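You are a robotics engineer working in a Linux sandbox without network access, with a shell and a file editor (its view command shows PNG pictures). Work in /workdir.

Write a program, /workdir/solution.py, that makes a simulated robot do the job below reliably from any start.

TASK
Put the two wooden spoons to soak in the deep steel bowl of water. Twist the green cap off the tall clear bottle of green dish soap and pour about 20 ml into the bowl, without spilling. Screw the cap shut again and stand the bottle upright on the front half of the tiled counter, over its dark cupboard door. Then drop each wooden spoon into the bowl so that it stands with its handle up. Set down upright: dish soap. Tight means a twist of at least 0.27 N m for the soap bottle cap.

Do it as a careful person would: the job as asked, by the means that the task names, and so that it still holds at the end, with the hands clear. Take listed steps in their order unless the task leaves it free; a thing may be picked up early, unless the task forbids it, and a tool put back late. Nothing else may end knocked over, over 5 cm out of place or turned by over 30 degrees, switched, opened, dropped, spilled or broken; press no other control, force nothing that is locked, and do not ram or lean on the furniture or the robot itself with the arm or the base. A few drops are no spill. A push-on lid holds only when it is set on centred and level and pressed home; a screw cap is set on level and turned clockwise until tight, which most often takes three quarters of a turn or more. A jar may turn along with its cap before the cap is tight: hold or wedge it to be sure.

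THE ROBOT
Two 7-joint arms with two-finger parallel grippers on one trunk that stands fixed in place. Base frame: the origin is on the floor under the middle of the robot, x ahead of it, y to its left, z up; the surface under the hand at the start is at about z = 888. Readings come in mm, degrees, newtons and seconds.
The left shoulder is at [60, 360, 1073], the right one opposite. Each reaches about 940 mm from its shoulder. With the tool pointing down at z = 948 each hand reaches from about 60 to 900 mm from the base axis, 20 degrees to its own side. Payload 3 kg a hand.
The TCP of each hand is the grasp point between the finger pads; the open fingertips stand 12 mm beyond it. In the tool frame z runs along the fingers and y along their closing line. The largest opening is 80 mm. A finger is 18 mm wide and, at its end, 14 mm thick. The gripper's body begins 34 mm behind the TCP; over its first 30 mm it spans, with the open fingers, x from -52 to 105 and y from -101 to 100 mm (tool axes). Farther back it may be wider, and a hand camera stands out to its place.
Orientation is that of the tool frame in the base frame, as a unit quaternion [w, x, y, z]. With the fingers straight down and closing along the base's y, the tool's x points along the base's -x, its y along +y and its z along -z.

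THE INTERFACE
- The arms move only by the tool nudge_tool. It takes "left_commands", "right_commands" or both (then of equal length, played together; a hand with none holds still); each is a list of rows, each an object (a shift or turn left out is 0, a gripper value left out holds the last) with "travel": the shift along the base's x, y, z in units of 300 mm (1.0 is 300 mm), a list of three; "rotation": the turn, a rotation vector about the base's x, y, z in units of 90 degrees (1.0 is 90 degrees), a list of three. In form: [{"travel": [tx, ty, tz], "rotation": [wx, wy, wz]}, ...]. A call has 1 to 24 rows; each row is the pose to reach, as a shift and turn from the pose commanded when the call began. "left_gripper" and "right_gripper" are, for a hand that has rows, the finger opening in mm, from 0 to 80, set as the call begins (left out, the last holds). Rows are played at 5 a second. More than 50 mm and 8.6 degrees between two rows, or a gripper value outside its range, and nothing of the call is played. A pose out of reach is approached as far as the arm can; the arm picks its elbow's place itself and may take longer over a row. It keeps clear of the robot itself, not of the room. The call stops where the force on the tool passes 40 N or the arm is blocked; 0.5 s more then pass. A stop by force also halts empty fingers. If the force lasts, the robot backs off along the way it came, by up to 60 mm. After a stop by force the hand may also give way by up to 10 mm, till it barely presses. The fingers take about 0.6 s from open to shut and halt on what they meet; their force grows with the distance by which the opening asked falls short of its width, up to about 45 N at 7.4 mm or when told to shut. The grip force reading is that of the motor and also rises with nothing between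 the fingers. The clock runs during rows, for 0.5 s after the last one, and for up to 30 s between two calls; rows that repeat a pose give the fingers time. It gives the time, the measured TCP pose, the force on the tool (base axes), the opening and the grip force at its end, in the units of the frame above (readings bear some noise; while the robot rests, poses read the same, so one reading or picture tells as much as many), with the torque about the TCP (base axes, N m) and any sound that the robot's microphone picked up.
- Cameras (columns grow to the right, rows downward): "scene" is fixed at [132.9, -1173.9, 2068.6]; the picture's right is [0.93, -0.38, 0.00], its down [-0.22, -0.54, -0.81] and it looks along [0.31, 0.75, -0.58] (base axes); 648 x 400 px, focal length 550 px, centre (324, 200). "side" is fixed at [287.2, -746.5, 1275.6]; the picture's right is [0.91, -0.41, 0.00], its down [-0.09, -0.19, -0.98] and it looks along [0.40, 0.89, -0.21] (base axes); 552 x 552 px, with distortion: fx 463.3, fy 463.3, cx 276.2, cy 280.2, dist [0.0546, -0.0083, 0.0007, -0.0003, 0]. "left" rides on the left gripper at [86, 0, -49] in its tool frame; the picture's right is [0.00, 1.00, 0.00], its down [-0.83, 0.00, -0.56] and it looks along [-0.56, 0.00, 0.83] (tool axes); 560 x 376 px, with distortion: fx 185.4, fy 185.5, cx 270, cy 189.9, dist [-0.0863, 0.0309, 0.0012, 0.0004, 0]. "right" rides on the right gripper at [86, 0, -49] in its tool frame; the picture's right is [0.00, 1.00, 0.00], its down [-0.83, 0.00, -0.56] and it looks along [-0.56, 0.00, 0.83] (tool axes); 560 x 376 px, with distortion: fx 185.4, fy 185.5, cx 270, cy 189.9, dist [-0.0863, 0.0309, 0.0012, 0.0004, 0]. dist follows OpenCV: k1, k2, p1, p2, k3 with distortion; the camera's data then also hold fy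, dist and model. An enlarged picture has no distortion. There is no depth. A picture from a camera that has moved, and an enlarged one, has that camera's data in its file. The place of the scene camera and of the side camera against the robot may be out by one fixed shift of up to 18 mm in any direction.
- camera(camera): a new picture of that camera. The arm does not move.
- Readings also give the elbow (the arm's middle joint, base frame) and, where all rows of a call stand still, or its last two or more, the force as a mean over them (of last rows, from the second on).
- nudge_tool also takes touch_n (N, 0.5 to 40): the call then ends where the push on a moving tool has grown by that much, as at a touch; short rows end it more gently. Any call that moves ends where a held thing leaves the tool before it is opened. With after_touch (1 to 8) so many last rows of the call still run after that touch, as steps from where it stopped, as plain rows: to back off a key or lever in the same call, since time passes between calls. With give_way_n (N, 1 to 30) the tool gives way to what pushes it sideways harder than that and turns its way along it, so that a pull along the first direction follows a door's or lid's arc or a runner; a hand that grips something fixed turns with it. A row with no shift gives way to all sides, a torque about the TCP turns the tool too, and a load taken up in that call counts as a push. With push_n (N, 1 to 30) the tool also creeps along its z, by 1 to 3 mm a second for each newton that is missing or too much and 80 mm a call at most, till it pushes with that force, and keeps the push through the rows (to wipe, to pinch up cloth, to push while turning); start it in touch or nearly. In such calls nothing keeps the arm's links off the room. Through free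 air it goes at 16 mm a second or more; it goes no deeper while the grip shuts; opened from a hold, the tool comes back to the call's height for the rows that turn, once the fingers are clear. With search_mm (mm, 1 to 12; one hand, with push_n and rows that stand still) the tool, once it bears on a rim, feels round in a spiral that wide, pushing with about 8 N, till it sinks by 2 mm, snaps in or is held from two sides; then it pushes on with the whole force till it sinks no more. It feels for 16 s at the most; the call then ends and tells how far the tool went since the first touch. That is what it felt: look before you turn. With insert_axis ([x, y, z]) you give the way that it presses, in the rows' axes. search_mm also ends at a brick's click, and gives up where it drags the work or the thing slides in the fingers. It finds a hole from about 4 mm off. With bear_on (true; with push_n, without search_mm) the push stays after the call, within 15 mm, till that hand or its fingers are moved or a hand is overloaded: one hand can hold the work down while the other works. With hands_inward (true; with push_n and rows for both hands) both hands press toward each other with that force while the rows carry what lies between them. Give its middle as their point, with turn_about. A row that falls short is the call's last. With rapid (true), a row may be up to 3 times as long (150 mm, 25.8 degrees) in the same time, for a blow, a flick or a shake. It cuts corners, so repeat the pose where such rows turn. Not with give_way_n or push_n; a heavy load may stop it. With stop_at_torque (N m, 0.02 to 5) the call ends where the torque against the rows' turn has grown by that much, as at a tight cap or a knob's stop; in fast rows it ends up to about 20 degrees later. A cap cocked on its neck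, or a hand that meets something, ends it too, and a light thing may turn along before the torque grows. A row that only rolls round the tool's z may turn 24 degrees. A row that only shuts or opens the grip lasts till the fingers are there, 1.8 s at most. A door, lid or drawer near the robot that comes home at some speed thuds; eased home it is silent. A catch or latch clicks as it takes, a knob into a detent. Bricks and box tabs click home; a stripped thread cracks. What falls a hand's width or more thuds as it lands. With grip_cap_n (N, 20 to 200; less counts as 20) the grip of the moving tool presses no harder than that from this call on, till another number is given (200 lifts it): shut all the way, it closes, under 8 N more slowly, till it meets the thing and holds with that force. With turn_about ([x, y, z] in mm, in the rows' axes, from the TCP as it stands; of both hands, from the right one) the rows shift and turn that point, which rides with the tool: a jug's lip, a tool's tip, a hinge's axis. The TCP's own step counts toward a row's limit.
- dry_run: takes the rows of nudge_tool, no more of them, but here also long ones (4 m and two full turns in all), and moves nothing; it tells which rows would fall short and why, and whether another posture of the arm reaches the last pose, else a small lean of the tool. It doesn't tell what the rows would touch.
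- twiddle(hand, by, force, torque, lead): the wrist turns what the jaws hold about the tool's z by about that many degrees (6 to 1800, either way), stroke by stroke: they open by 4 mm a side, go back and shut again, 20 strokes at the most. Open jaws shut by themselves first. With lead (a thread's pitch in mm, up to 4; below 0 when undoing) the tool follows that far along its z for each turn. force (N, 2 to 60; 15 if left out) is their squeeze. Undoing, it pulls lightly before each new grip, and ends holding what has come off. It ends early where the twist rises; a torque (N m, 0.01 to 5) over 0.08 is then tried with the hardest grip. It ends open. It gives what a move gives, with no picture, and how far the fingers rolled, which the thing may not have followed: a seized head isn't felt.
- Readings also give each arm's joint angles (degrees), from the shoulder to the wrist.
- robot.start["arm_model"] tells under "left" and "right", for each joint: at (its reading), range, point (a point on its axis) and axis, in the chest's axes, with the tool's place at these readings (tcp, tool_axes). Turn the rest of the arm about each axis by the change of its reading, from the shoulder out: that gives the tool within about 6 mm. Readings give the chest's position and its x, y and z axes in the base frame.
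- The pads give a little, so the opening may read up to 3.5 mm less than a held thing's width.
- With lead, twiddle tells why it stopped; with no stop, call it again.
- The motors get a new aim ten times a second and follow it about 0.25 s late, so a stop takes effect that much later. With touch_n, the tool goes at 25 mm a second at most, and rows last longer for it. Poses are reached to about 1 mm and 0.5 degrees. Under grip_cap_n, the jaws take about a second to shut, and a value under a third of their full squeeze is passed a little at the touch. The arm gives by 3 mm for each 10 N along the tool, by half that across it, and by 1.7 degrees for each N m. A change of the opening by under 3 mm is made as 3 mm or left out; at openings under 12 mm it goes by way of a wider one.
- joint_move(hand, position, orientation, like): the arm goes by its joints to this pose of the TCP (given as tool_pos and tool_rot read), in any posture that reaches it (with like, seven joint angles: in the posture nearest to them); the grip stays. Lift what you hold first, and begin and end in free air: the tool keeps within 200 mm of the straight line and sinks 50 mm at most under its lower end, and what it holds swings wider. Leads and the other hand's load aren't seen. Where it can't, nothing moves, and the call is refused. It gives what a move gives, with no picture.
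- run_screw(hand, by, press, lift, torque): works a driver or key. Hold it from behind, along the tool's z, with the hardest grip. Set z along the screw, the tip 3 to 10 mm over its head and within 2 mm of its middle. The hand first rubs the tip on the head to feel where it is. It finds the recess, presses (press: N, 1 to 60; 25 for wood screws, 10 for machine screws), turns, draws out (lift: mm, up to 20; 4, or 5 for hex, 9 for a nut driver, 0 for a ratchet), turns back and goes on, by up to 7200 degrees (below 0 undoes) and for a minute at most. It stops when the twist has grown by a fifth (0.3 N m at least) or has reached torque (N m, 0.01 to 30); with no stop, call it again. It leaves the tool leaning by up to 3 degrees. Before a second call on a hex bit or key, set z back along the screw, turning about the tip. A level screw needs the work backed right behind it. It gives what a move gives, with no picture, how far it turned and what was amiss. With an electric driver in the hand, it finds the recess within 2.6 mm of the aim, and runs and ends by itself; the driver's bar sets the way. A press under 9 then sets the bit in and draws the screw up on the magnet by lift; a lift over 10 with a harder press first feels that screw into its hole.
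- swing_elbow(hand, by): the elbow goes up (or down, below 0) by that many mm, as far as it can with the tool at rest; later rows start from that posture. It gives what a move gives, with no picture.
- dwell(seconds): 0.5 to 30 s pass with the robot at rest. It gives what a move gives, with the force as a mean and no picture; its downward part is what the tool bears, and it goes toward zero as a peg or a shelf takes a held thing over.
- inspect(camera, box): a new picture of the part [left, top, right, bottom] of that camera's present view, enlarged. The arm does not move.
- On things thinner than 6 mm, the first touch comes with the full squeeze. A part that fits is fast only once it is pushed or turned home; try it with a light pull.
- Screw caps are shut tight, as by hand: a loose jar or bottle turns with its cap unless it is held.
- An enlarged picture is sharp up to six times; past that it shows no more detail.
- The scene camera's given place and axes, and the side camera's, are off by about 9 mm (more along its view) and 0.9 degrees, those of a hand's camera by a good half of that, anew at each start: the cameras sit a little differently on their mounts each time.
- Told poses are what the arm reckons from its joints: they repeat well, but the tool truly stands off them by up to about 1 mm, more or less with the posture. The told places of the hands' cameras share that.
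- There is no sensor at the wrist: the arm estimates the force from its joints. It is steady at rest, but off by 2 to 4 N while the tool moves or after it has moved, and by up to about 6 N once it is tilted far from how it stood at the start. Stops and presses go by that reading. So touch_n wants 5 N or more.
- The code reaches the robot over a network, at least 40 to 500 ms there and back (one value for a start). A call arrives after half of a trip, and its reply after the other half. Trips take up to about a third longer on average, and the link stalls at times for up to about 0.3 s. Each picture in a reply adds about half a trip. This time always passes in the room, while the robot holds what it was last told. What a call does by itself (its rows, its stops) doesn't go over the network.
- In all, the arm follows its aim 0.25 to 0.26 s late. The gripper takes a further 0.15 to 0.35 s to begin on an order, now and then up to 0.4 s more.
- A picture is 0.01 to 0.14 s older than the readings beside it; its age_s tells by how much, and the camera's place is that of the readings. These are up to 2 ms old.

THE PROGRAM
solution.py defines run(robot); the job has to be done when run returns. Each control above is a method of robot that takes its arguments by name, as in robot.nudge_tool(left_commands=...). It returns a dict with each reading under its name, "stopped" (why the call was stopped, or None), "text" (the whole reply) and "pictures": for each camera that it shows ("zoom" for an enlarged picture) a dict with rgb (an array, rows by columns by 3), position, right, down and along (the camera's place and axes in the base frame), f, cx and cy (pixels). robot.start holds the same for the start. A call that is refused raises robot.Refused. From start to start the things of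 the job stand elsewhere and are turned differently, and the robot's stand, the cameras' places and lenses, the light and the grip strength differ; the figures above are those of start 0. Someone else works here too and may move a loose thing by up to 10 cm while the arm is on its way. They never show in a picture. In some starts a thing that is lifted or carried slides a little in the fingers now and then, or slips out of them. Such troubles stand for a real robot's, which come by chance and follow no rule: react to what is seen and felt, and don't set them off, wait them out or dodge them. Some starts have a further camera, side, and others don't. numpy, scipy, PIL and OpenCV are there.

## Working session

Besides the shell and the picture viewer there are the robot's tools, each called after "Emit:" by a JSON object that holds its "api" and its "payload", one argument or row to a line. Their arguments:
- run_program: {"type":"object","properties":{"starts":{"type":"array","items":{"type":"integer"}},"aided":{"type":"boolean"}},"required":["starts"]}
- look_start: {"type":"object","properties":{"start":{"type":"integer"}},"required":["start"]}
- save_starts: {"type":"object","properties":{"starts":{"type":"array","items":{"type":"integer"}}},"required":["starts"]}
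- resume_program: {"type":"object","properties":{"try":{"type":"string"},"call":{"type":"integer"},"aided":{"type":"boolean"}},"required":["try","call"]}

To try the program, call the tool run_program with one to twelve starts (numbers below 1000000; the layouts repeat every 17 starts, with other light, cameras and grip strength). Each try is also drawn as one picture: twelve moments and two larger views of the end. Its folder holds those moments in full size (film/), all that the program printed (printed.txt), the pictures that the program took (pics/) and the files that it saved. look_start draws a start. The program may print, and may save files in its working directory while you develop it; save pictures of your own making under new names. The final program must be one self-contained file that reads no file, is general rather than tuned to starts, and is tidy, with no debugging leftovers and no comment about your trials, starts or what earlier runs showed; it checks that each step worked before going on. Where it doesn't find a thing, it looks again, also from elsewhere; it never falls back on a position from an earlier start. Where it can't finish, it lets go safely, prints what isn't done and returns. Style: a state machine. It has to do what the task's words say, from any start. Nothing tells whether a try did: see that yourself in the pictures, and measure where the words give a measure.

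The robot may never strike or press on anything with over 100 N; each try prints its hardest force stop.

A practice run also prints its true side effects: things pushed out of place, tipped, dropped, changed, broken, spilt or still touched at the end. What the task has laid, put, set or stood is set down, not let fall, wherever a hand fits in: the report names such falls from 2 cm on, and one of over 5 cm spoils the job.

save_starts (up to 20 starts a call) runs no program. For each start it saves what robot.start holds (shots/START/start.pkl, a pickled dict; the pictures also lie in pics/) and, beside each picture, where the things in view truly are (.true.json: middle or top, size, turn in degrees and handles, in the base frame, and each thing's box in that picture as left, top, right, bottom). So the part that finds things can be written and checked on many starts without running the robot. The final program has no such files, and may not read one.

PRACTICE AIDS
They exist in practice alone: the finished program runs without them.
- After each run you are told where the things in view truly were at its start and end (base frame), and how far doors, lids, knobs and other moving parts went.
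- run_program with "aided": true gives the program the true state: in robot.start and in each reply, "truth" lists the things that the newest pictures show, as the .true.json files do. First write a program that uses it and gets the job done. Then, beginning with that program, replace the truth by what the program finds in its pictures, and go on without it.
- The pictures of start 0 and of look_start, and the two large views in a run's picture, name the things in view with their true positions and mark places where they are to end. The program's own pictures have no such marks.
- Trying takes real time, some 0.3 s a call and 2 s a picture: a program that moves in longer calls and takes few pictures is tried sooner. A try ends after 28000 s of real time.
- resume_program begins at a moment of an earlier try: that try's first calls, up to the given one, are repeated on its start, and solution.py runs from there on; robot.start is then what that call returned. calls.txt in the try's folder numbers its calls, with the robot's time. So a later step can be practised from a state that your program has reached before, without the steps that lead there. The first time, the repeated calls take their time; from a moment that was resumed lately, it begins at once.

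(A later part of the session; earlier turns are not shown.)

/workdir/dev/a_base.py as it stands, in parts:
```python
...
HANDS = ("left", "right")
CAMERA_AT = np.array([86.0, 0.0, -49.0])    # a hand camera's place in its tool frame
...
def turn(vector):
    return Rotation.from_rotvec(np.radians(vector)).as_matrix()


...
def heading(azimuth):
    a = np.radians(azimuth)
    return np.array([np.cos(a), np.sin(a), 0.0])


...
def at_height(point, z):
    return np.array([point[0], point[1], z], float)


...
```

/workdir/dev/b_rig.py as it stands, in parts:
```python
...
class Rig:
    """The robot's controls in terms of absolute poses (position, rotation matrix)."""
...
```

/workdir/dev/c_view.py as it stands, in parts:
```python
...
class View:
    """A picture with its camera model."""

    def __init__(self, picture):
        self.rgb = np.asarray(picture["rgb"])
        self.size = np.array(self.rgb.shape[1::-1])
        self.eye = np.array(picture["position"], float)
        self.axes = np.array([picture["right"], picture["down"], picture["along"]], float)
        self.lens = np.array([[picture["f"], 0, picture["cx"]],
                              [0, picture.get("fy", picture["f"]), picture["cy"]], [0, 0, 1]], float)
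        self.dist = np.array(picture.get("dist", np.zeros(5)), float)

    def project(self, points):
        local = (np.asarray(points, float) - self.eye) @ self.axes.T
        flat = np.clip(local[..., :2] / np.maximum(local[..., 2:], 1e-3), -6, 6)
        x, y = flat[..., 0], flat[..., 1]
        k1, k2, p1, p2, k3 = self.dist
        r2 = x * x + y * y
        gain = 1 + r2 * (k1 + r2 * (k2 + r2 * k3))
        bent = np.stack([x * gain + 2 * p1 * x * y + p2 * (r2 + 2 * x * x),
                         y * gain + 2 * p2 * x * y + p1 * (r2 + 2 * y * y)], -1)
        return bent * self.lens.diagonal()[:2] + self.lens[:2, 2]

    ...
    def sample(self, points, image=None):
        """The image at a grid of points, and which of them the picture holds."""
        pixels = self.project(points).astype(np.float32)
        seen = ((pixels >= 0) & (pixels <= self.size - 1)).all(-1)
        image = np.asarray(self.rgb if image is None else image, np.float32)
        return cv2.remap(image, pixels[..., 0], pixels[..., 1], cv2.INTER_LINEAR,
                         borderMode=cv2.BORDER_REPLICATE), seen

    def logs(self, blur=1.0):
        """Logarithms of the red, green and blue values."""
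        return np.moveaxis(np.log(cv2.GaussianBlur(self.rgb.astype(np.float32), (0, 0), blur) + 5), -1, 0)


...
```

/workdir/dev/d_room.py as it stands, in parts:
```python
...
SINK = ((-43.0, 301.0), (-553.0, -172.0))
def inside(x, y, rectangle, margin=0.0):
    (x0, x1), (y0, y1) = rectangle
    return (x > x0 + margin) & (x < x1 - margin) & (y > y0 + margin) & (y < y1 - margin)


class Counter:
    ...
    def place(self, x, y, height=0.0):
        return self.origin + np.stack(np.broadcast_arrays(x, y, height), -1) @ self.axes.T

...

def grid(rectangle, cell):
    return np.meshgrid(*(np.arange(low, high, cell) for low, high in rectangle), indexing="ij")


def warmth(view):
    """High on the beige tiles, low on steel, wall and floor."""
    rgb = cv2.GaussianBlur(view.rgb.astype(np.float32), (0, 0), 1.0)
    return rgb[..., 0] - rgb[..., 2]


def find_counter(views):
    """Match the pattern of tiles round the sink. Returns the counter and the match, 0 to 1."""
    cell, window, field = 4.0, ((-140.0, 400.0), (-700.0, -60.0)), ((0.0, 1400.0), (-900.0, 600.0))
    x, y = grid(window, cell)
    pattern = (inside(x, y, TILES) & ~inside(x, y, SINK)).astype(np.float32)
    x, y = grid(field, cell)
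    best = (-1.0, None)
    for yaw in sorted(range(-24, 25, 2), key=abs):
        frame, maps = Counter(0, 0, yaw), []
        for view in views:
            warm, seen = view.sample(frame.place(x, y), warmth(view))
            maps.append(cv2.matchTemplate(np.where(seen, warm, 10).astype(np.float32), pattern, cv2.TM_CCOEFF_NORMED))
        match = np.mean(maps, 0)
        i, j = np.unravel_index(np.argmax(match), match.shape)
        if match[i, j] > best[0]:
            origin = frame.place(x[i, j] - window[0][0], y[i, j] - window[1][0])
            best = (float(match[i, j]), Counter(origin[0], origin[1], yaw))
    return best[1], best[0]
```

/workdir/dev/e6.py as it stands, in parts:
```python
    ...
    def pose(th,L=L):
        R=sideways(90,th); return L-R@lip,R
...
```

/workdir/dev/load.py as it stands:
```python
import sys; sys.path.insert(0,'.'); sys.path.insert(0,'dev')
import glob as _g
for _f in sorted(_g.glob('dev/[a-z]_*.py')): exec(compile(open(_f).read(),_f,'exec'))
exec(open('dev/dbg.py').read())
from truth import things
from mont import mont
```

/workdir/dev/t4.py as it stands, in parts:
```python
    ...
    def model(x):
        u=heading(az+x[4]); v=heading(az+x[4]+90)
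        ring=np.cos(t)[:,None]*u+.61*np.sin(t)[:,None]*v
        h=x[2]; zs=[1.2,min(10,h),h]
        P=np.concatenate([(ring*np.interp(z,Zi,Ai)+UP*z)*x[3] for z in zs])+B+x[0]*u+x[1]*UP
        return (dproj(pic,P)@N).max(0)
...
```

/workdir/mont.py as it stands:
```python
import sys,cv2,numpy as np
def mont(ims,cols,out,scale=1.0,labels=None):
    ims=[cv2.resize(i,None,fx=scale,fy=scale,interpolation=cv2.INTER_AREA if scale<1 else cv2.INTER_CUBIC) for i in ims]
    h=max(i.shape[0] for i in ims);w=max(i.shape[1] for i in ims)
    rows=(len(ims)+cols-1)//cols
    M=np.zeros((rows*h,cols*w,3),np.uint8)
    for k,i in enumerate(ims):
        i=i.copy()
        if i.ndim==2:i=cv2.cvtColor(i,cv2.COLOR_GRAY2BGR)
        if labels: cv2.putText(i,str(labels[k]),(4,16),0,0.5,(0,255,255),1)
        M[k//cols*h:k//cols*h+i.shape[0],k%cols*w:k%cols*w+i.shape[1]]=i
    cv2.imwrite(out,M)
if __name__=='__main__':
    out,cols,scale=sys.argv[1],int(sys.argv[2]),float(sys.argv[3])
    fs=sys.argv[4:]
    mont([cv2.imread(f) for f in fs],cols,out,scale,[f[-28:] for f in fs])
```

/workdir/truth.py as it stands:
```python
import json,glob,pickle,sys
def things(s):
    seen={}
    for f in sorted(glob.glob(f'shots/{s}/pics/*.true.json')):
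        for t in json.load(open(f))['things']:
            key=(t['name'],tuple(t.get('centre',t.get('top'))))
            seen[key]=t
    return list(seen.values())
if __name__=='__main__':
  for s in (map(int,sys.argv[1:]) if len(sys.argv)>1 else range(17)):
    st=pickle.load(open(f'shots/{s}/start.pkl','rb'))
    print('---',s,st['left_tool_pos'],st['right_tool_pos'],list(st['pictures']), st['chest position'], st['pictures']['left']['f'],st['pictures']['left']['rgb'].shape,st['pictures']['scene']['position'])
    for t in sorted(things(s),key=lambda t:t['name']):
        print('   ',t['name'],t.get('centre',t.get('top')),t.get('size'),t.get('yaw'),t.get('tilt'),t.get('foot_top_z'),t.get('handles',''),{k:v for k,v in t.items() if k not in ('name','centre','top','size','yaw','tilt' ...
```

View /workdir/v/a.png

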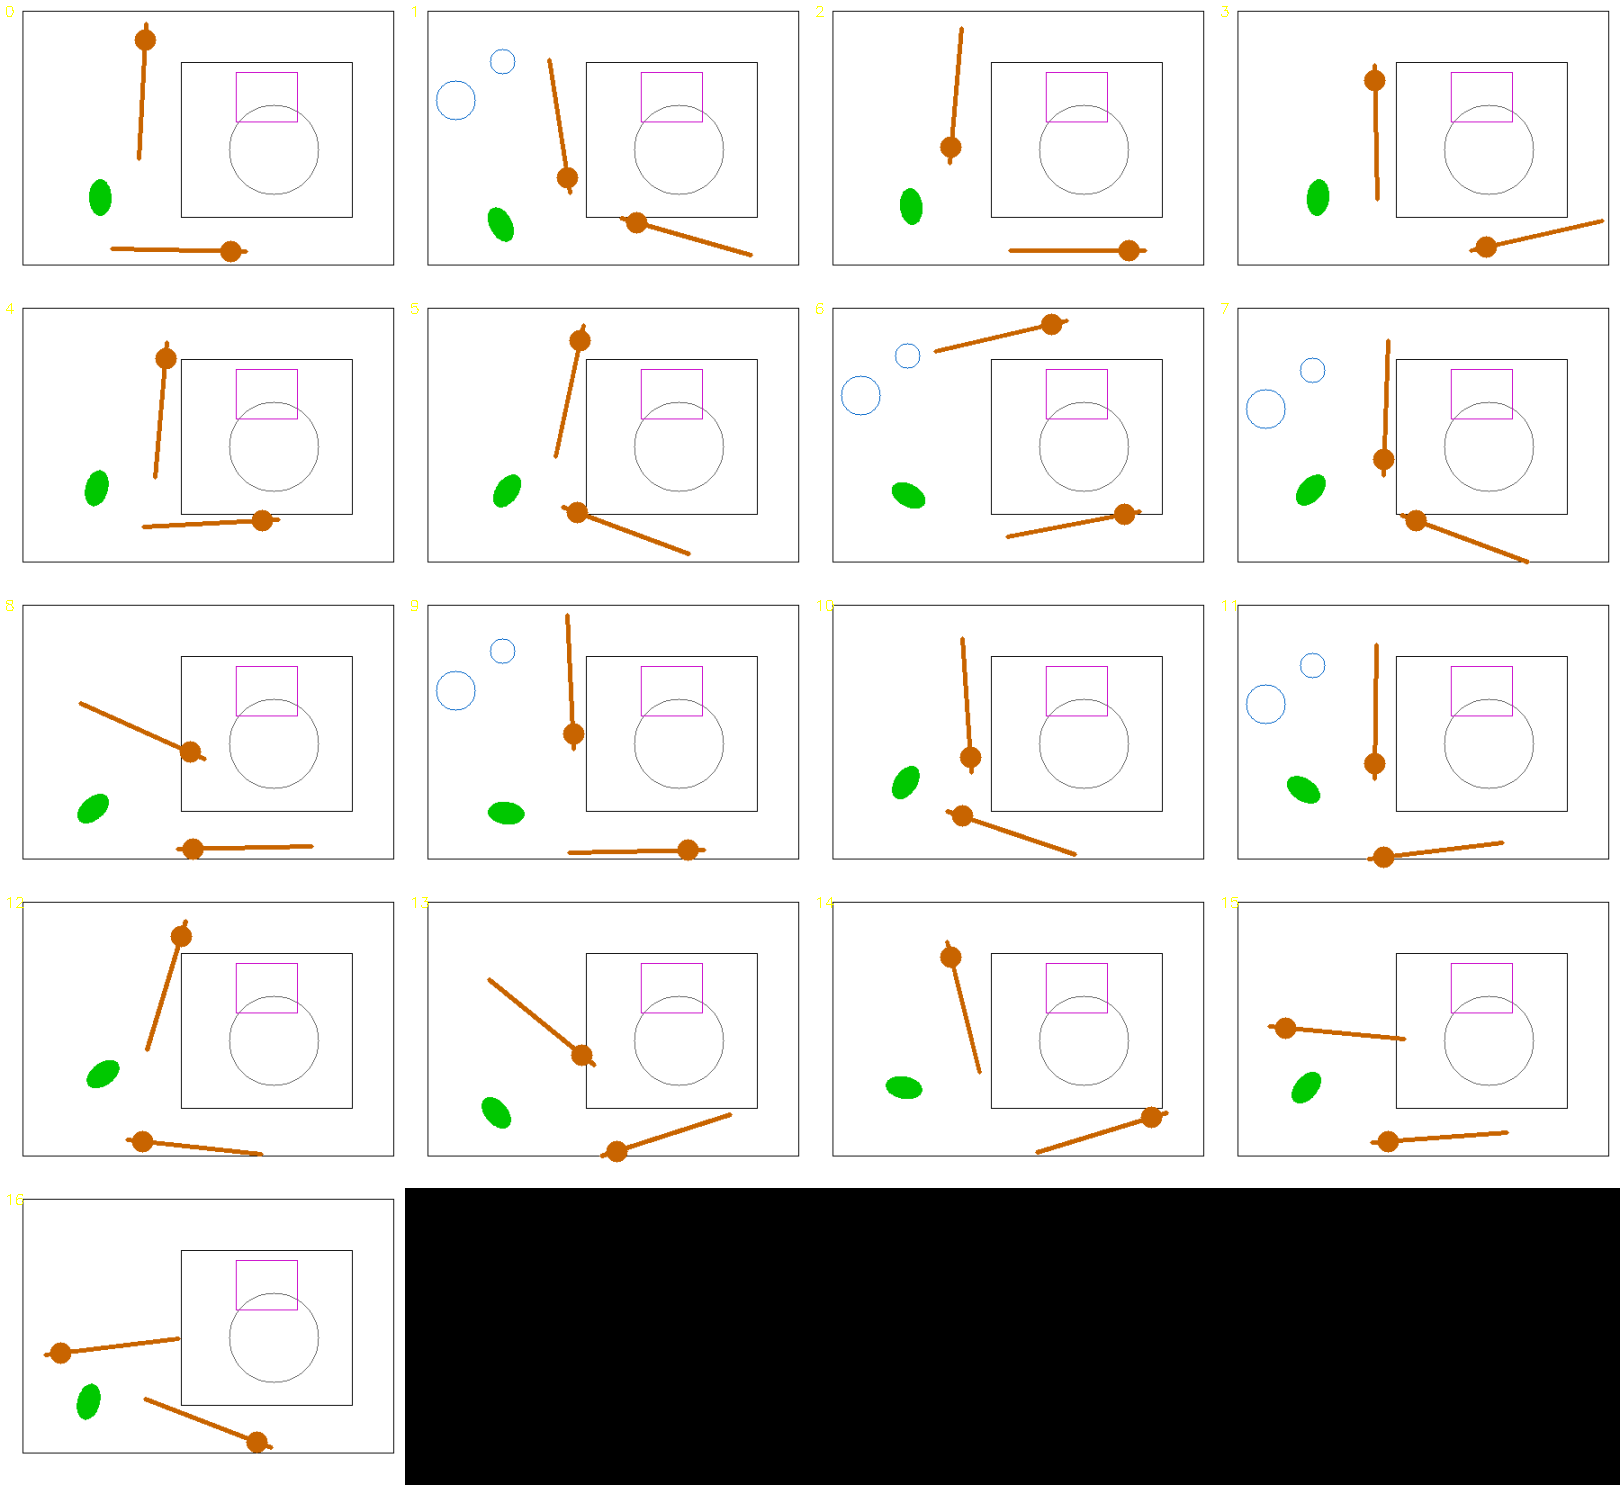

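```bash
cd /workdir; python3 - <<'E'
s=open('dev/c_view.py').read()
s=s.replace('''    """A picture with its camera model."""

    def __init__(self, picture):
        self.rgb = np.asarray(picture["rgb"])
        self.size = np.array(self.rgb.shape[1::-1])
        self.eye = np.array(picture["position"], float)
        self.axes = np.array([picture["right"], picture["down"], picture["along"]], float)
''','''    """A picture with its camera model."""

    def __init__(self, picture, mount=np.zeros(6)):
        self.rgb = np.asarray(picture["rgb"])
        self.size = np.array(self.rgb.shape[1::-1])
        left, _, right = np.linalg.svd([picture["right"], picture["down"], picture["along"]])
        self.told = np.array(picture["position"], float), left @ right
        self.remount(mount)
''').replace('''    def project(self, points):''','''    def remount(self, mount):
        """Correct the camera's told place by a shift and a turn in its own axes."""
        eye, axes = self.told
        self.eye, self.axes = eye + mount[:3] @ axes, turn(mount[3:]).T @ axes

    def project(self, points):''')
open('dev/c_view.py','w').write(s)
E
cat > dev/t8.py <<'E'
exec(open('dev/load.py').read())
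def fit_mount(views,counter):
    x,y=grid(((-160.,400.),(-640.,175.)),3.0)
    points=counter.place(x,y); flat=~inside(x,y,SINK,15)&~((x>150)&(y>-20))
    mount=np.zeros(6); spread=np.array([6,6,6,.6,.6,.6])
    for blur in (5,2.5,1.2,0.8):
        def maps(m):
            out=[]
            for v in views:
                v.remount(m); im,seen=v.sample(points,v.g)
                im=cv2.GaussianBlur(im,(0,0),blur)-cv2.GaussianBlur(im,(0,0),blur*2.5)
                out.append((im,seen))
            return out
        for v in views:
            r,g,b=v.logs(0.7); v.g=r
        for it in range(5):
            base=maps(mount); ims=np.array([b[0] for b in base]); ok=np.array([ndimage.binary_erosion(b[1],iterations=int(3*blur),border_value=1) for b in base])&flat
            D=np.array([(np.array([b[0] for b in maps(mount+d)])-ims)/0.1 for d in np.diag(spread*0.1)])
            J=[];R=[]
            for i in range(len(views)):
                for j in range(i):
                    k=ok[i]&ok[j]; R.append((ims[i]-ims[j])[k]); J.append((D[:,i]-D[:,j])[:,k].T)
            R=np.concatenate(R);J=np.concatenate(J); s=1.5*np.median(np.abs(R)); w=1/(1+(R/(2*s))**2)**2/s**2/(10*blur**2)
            st=np.linalg.solve((J.T*w)@J+np.eye(6),-(J.T*w)@R-mount/spread)
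            mount=mount+1.5*st*spread
    for v in views: v.remount(mount)
    return mount
if __name__=='__main__':
  ims=[]
  for s in range(1,7):
    d=f'runs/010_start{s}/'; L=lambda n:pickle.load(open(d+n+'.pkl','rb'))
    o,yaw=L('counter'); C=Counter(o[0],o[1],yaw)
    t=time.time(); m=fit_mount([View(L(n)[0]) for n in ('left_full','cap0_full','cap1_full')],C); print(s,m,time.time()-t)
    pic,r=L('left_f0'); b=Rig.__new__(Rig); b.now=r; p,R=b.pose('left')
    for mm in (np.zeros(6),m):
        v=View(pic,mm); z,y=grid(((-40,25),(-30,30)),0.25); P=p+np.stack([9+0*z,y,z],-1)@R.T
        im=v.sample(P)[0].astype(np.uint8)[::-1,:,::-1].copy(); cv2.line(im,(120,0),(120,300),(0,0,255)); cv2.line(im,(0,52),(300,52),(0,0,255)); ims.append(im)
  mont(ims[::2]+ims[1::2],6,'v/a.png')
E
python3 dev/t8.py
```

```text
1 [-1.7   1.48 -8.58  0.68  0.77  0.35] 2.8001668453216553
2 [ -8.21  15.52 -12.59   0.97   0.72  -0.11] 2.8764147758483887
3 [-7.31  6.78 -5.25  0.72  0.61 -0.24] 3.654209613800049
4 [ 0.18 11.75 -2.84  0.13  0.39  0.09] 3.8069980144500732
5 [-6.42  8.05 -2.82  1.11  0.46 -0.17] 3.5037920475006104
6 [-2.75  0.09 -0.85  0.02  0.63 -0.07] 3.270397186279297
```

View /workdir/v/a.png

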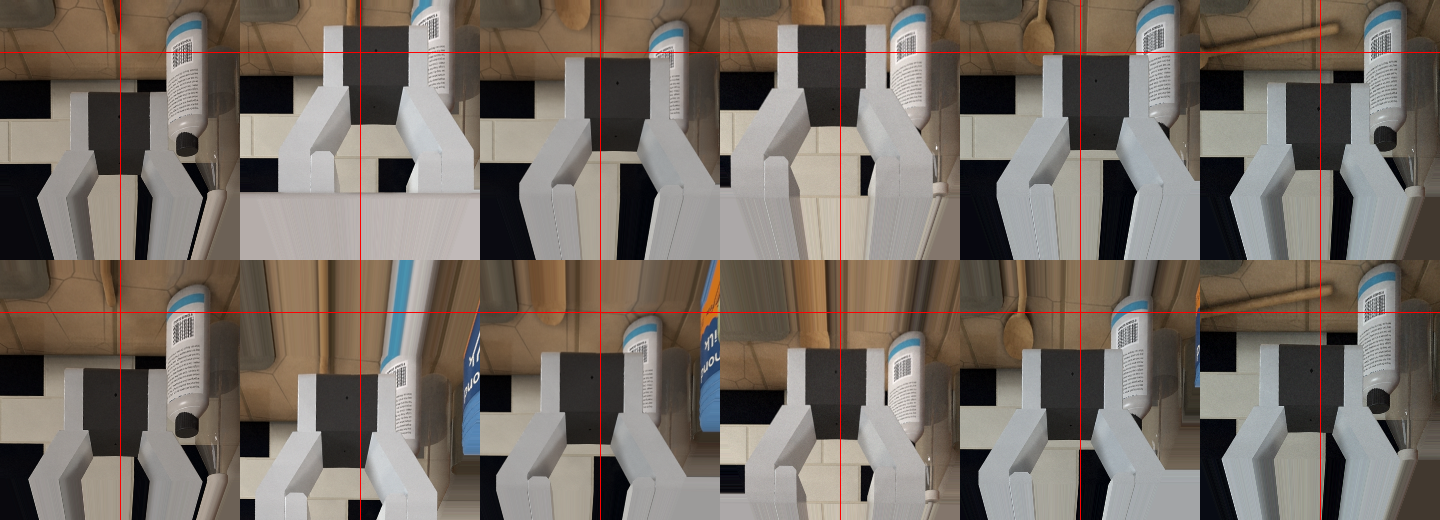

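```bash
cd /workdir; cat > dev/t9.py <<'E'
exec(open('dev/t8.py').read().split("if __name__")[0])
ims=[]
for s in (2,6):
    d=f'runs/010_start{s}/'; L=lambda n:pickle.load(open(d+n+'.pkl','rb'))
    o,yaw=L('counter'); C=Counter(o[0],o[1],yaw)
    V=[View(L(n)[0]) for n in ('left_full','cap0_full','cap1_full')]
    m=fit_mount(V,C); print(m,C.origin,C.yaw)
    x,y=grid(((-180.,420.),(-660.,200.)),1.5)
    g=[]
    for v in V:
        im=v.sample(C.place(x,y),v.logs(.5)[0])[0]; im=im-cv2.GaussianBlur(im,(0,0),8); g.append(np.clip(128+im*700,0,255).astype(np.uint8)[::-1,::-1])
    ims+=[g[0],g[2],np.dstack(g)]
    print(L('cap1_full')[0]['position'],L('cap1_full')[1]['left_tool_pos'],L('cap1_full')[0].keys())
mont(ims,3,'v/a.png')
E
python3 dev/t9.py
```

```text
[ -8.21  15.52 -12.59   0.97   0.72  -0.11] [676. 160. 888.] 0.0
[ 648.4  241.1 1276.1] [662.3, 156.0, 1226.6] dict_keys(['position', 'right', 'down', 'along', 'f', 'cx', 'cy', 'fy', 'dist', 'model', 'age_s', 'rgb'])
[-2.75  0.09 -0.85  0.02  0.63 -0.07] [444. 152. 888.] 0.0
[ 414.1  245.8 1275.9] [429.5, 162.3, 1226.7] dict_keys(['position', 'right', 'down', 'along', 'f', 'cx', 'cy', 'fy', 'dist', 'model', 'age_s', 'rgb'])
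```

View /workdir/v/a.png

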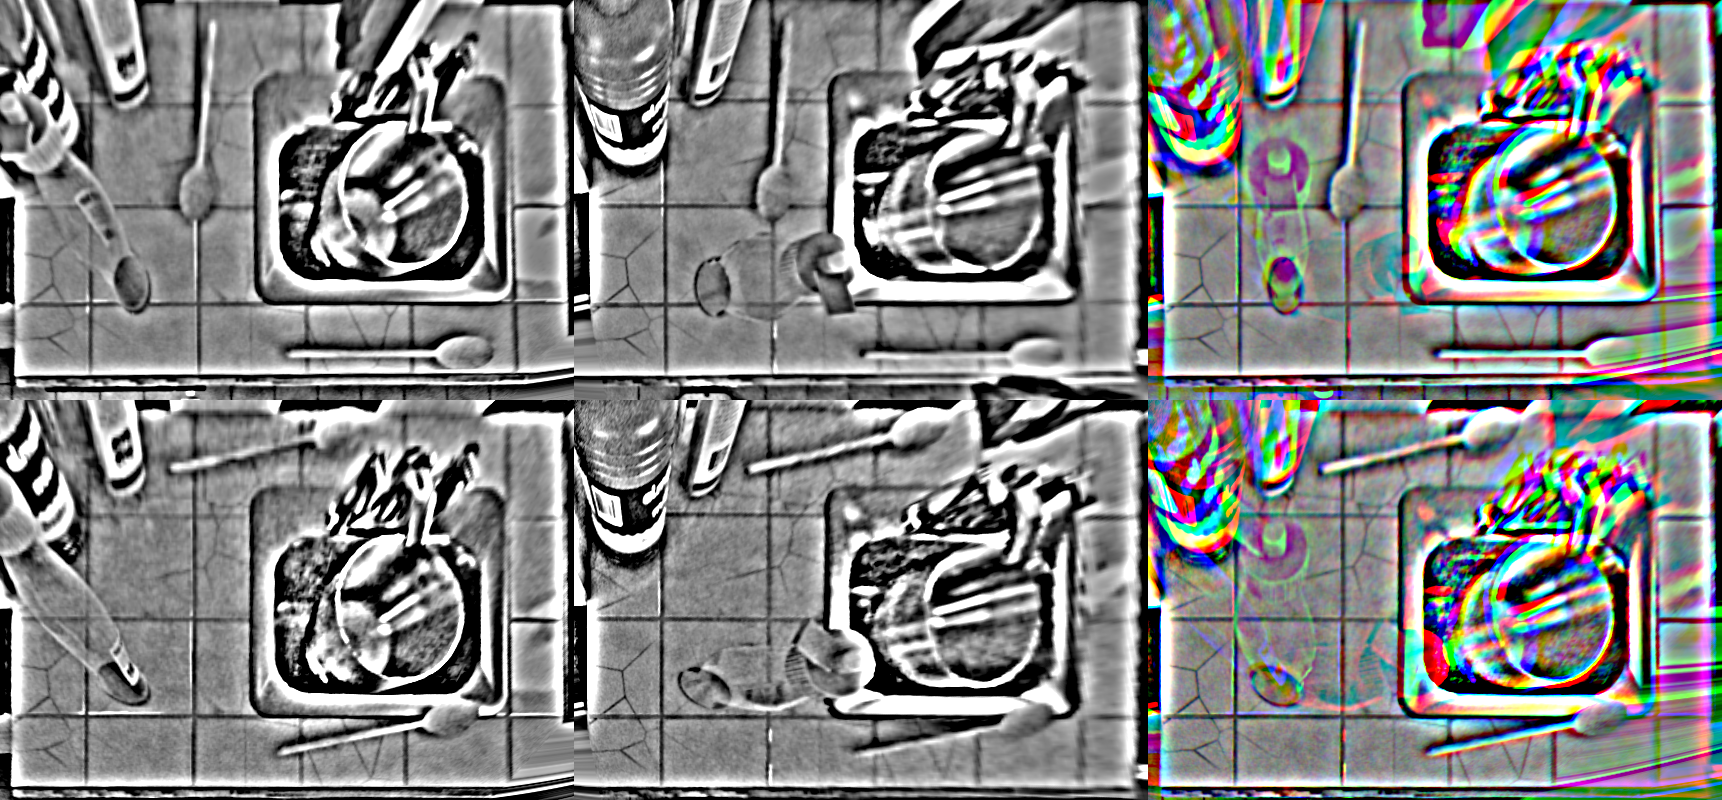

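```bash
cd /workdir; cat > dev/t10.py <<'E'
exec(open('dev/load.py').read())
ims=[]
for s,h in ((1,'left'),(3,'right'),(6,'right')):
    d=f'runs/010_start{s}/'; L=lambda n:pickle.load(open(d+n+'.pkl','rb'))
    for n in ('_f80','_f0'):
        pic,r=L(h+n); b=Rig.__new__(Rig); b.now=r; p,R=b.pose(h); print(r[h+'_grip_width'],r[h+'_finger_force'])
        v=View(pic); z,y=grid(((-30,20),(-62,62)),0.15); P=p+np.stack([9+0*z,y,z],-1)@R.T
        im=(255*(v.sample(P)[0]/255)**.6).astype(np.uint8)[::-1,:,::-1].copy(); ims.append(im)
mont(ims,2,'v/a.png')
E
python3 dev/t10.py
```

```text
79.9 0.1
0.0 34.3
79.9 0.0
0.0 34.7
79.9 0.0
0.0 32.4
```

View /workdir/v/a.png

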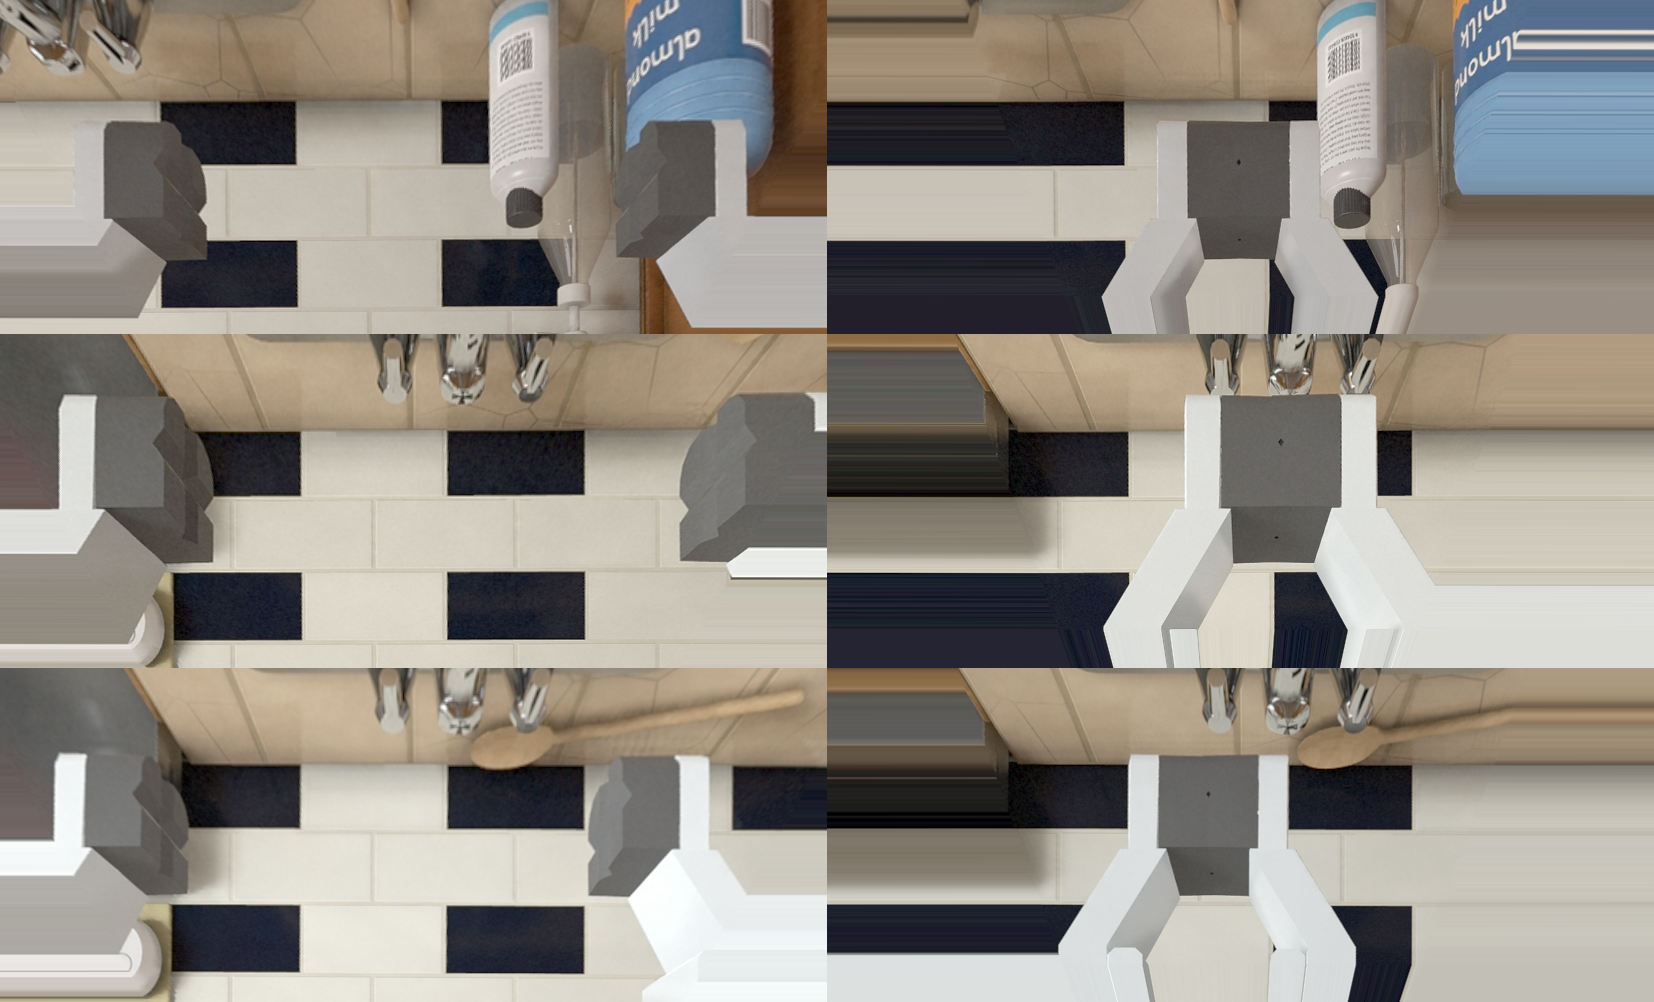

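```bash
cd /workdir; python3 - <<'E'
s=open('dev/c_view.py').read()
s=s.replace('mount=np.zeros(6)','shift=0.0').replace('''        left, _, right = np.linalg.svd([picture["right"], picture["down"], picture["along"]])
        self.told = np.array(picture["position"], float), left @ right
        self.remount(mount)
''','''        self.eye = np.array(picture["position"], float) + shift
        self.axes = np.array([picture["right"], picture["down"], picture["along"]], float)
''')
i=s.index('    def remount'); j=s.index('    def project')
s=s[:i]+s[j:]
s=s.rstrip()+'''


def grid(rectangle, cell):
    return np.meshgrid(*(np.arange(low, high, cell) for low, high in rectangle), indexing="ij")


def find_mount(shut, opened, tool):
    """How far a hand camera sits from its told place (tool axes), by the outline of the shut fingers."""
    face, tip, pad, back, length, cell = 9.0, 12.0, 8.1, 12.8, 15.2, 0.2
    z, y = grid(((-30, 36), (-34, 34)), cell)
    plane = tool[0] + np.stack([face + 0 * z, y, z], -1) @ tool[1].T
    slopes = [np.gradient(cv2.GaussianBlur(view.sample(plane, view.logs()[1])[0], (0, 0), 1.5))
              for view in (shut, opened)]
    across, ends, sides = (np.tanh(slope / 0.1) for slope in (
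        slopes[0][1], abs(slopes[0][0]) - abs(slopes[1][0]), abs(slopes[0][1]) - abs(slopes[1][1])))
    best = (-np.inf,)
    for scale in np.arange(0.78, 1.3, 0.005):
        dz, dy = (axis / scale for axis in grid(((-22, 2), (-18, 18)), cell))
        beside = (dz < -1) & (dz > 1 - length)

        def line(offset):
            return np.maximum(0, 1 - abs(offset) * scale / cell)

        marks = ((across, line(abs(dy) - pad) * np.sign(dy) * beside),
                 (sides, line(abs(dy) - back) * beside),
                 (ends, line(dz) * (abs(dy) < back)))
        match = sum(cv2.matchTemplate(image, (mark / abs(mark).sum()).astype(np.float32), cv2.TM_CCORR)
                    for image, mark in marks)
        i, j = np.unravel_index(np.argmax(match), match.shape)
        if match[i, j] > best[0]:
            best = (match[i, j], scale, y[i, j] + 18, z[i, j] + 22)
    match, scale, y_tip, z_tip = best
    seen = np.array([face, y_tip, z_tip]) - CAMERA_AT
    return np.array([face, 0, tip]) - seen / scale - CAMERA_AT, float(match) / 3
'''
open('dev/c_view.py','w').write(s)
s=open('dev/d_room.py').read()
i=s.index('def grid'); j=s.index('def warmth')
open('dev/d_room.py','w').write(s[:i]+s[j:])
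E
cat >> dev/load.py <<'E'
def L(d,n): return pickle.load(open(f'runs/{d}/{n}.pkl','rb'))
def poseof(r,h):
    b=Rig.__new__(Rig); b.now=r; return b.pose(h)
E
cat > dev/t10.py <<'E'
exec(open('dev/load.py').read())
ims=[]
for h in HANDS:
  for s in range(1,7):
    d=f'010_start{s}'
    (a,r),(o,_)=L(d,h+'_f0'),L(d,h+'_f80'); T=poseof(r,h); t0=time.time()
    m,q=find_mount(View(a),View(o),T); print(h,s,m,'%.2f %.2f'%(q,time.time()-t0))
    v=View(a,T[1]@m); z,y=grid(((-20,20),(-30,30)),0.2); P=T[0]+np.stack([9+0*z,y,z],-1)@T[1].T
    im=(255*(v.sample(P)[0]/255)**.6).astype(np.uint8)[::-1,:,::-1].copy(); cv2.line(im,(150,0),(150,300),(0,0,255)); cv2.line(im,(0,39),(300,39),(0,0,255)); ims.append(im)
    if h=='left':
        c=np.array([t['centre'] for t in things(s) if t['name']=='soap bottle cap'][0])
        for k in (0,1):
            p,r=L(d,'cap%d'%k); T=poseof(r,h); v=View(p,T[1]@m); im=v.rgb[:,:,::-1].copy()
            for z in (1140,1157):
                ring=np.array([heading(a)*15.7 for a in range(0,360,10)])+at_height(c,z)
                cv2.polylines(im,[(v.project(ring)*16).astype(np.int32)],True,(0,0,255),1,16,4)
            globals().setdefault('caps',[]).append(im[50:350,130:430])
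mont(ims+caps[::2]+caps[1::2],6,'v/a.png')
E
python3 dev/t10.py
```

```text
left 1 [2.79 0.21 8.36] 0.63 0.89
left 2 [-2.24 -3.69 -4.44] 0.69 0.87
left 3 [-2.24 -4.08  3.33] 0.69 0.94
left 4 [-4.36  2.08 -2.77] 0.84 0.85
left 5 [-3.32 -3.64  3.58] 0.70 0.84
left 6 [-1.14  0.39  8.59] 0.66 0.58
right 1 [-1.14 -0.    1.1 ] 0.82 0.58
right 2 [-5.7  -3.7   3.04] 0.79 0.85
right 3 [-8.56 -5.33  7.84] 0.83 0.90
right 4 [-1.14  3.35  5.63] 0.85 0.73
right 5 [-1.14  3.74  0.11] 0.83 0.84
right 6 [6.24 5.41 0.46] 0.89 0.82
```

View /workdir/v/a.png

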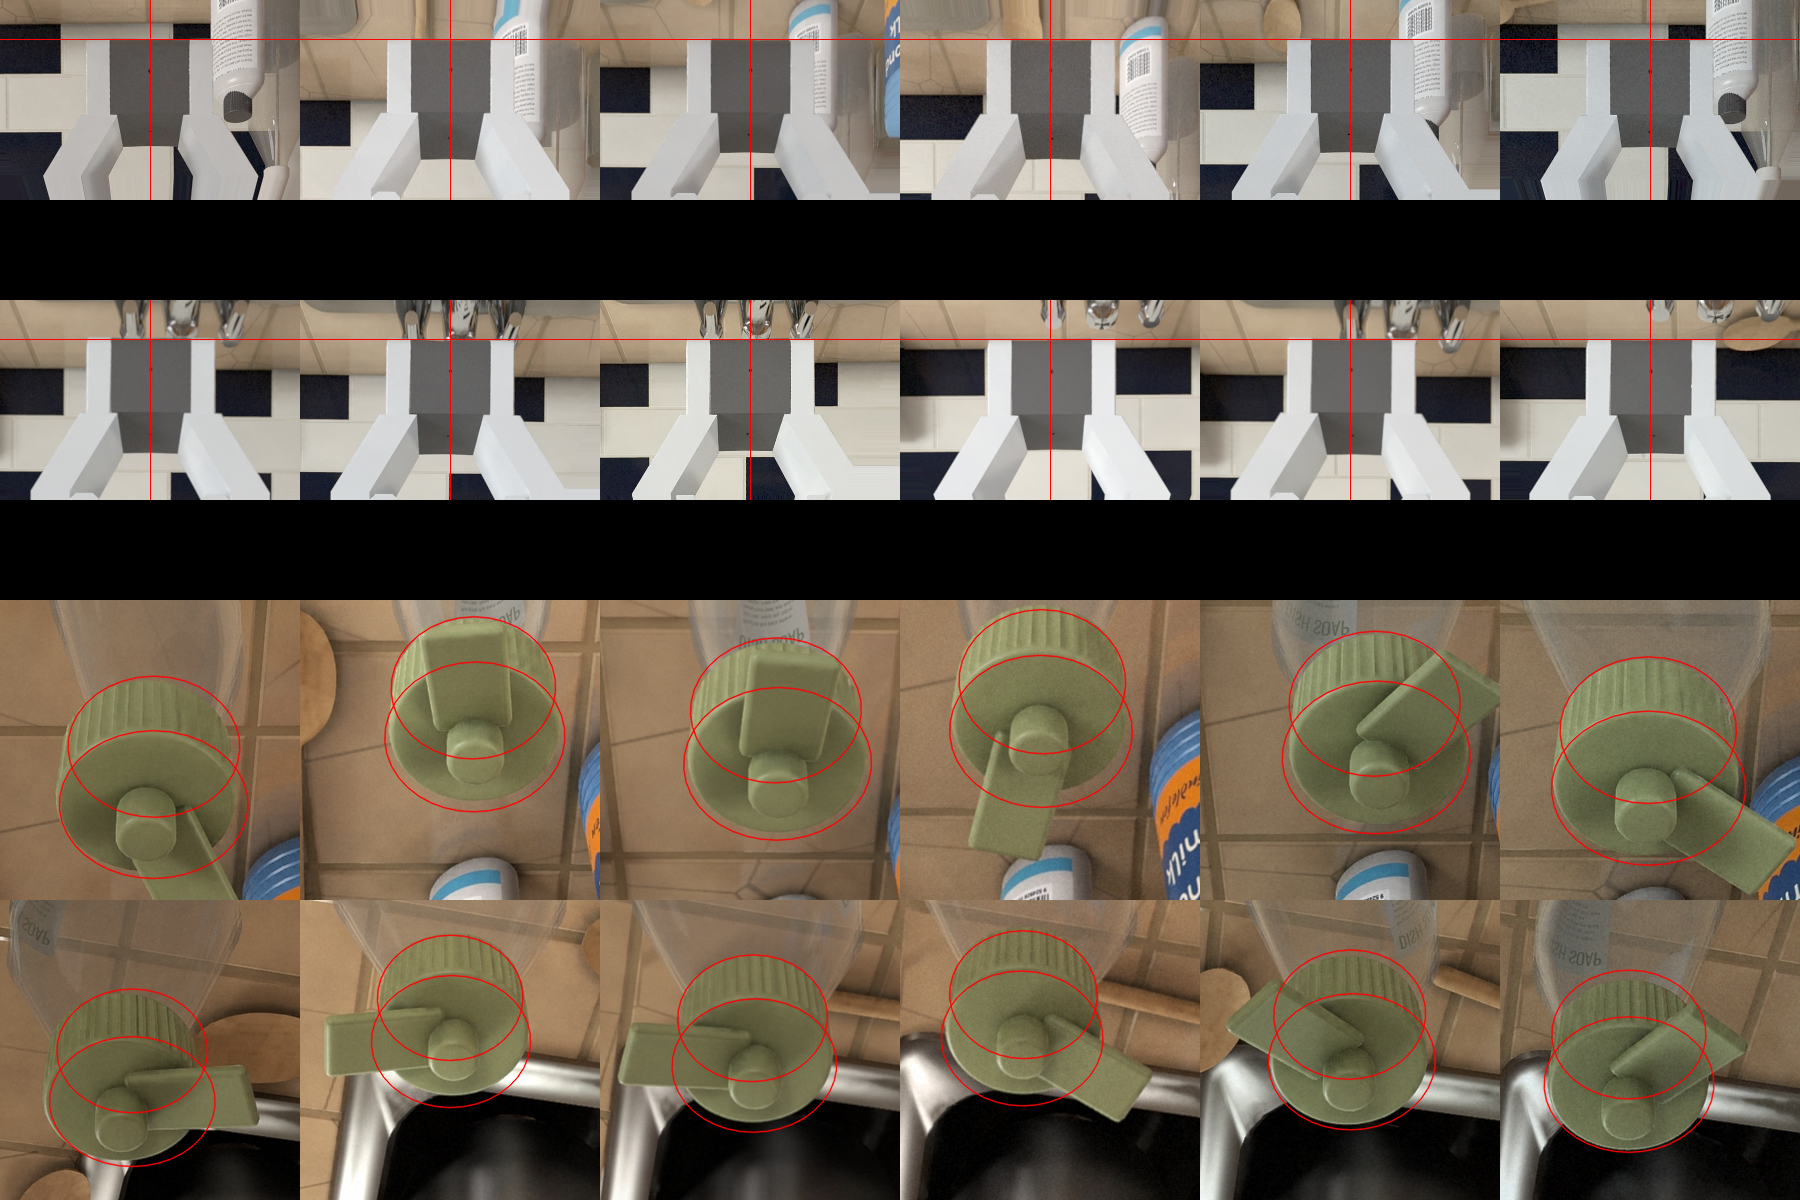

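```bash
cd /workdir; ls runs/005_start0 runs/005_start0/film runs/010_start4/film | head -70; python3 mont.py v/a.png 2 1.4 runs/005_start0/film/*0[3]*.png runs/005_start0/film/*1[01]*.png shots/0/pics/*side.png
```

```text
runs/005_start0:
calls.txt
film
film.png
l_off.pkl
l_off.png
l_offz.pkl
l_offz.png
pics
printed.txt
s_offz.pkl
s_offz.png
solution.py

runs/005_start0/film:
00_23s.png
01_23s.png
02_58s.png
03_58s.png
04_58s.png
05_58s.png
06_61s.png
07_61s.png
08_61s.png
09_61s.png
10_61s.png
11_61s.png

runs/010_start4/film:
00_0s.png
01_6s.png
02_6s.png
03_14s.png
04_14s.png
05_19s.png
06_19s.png
07_21s.png
08_21s.png
09_30s.png
10_30s.png
11_31s.png
```

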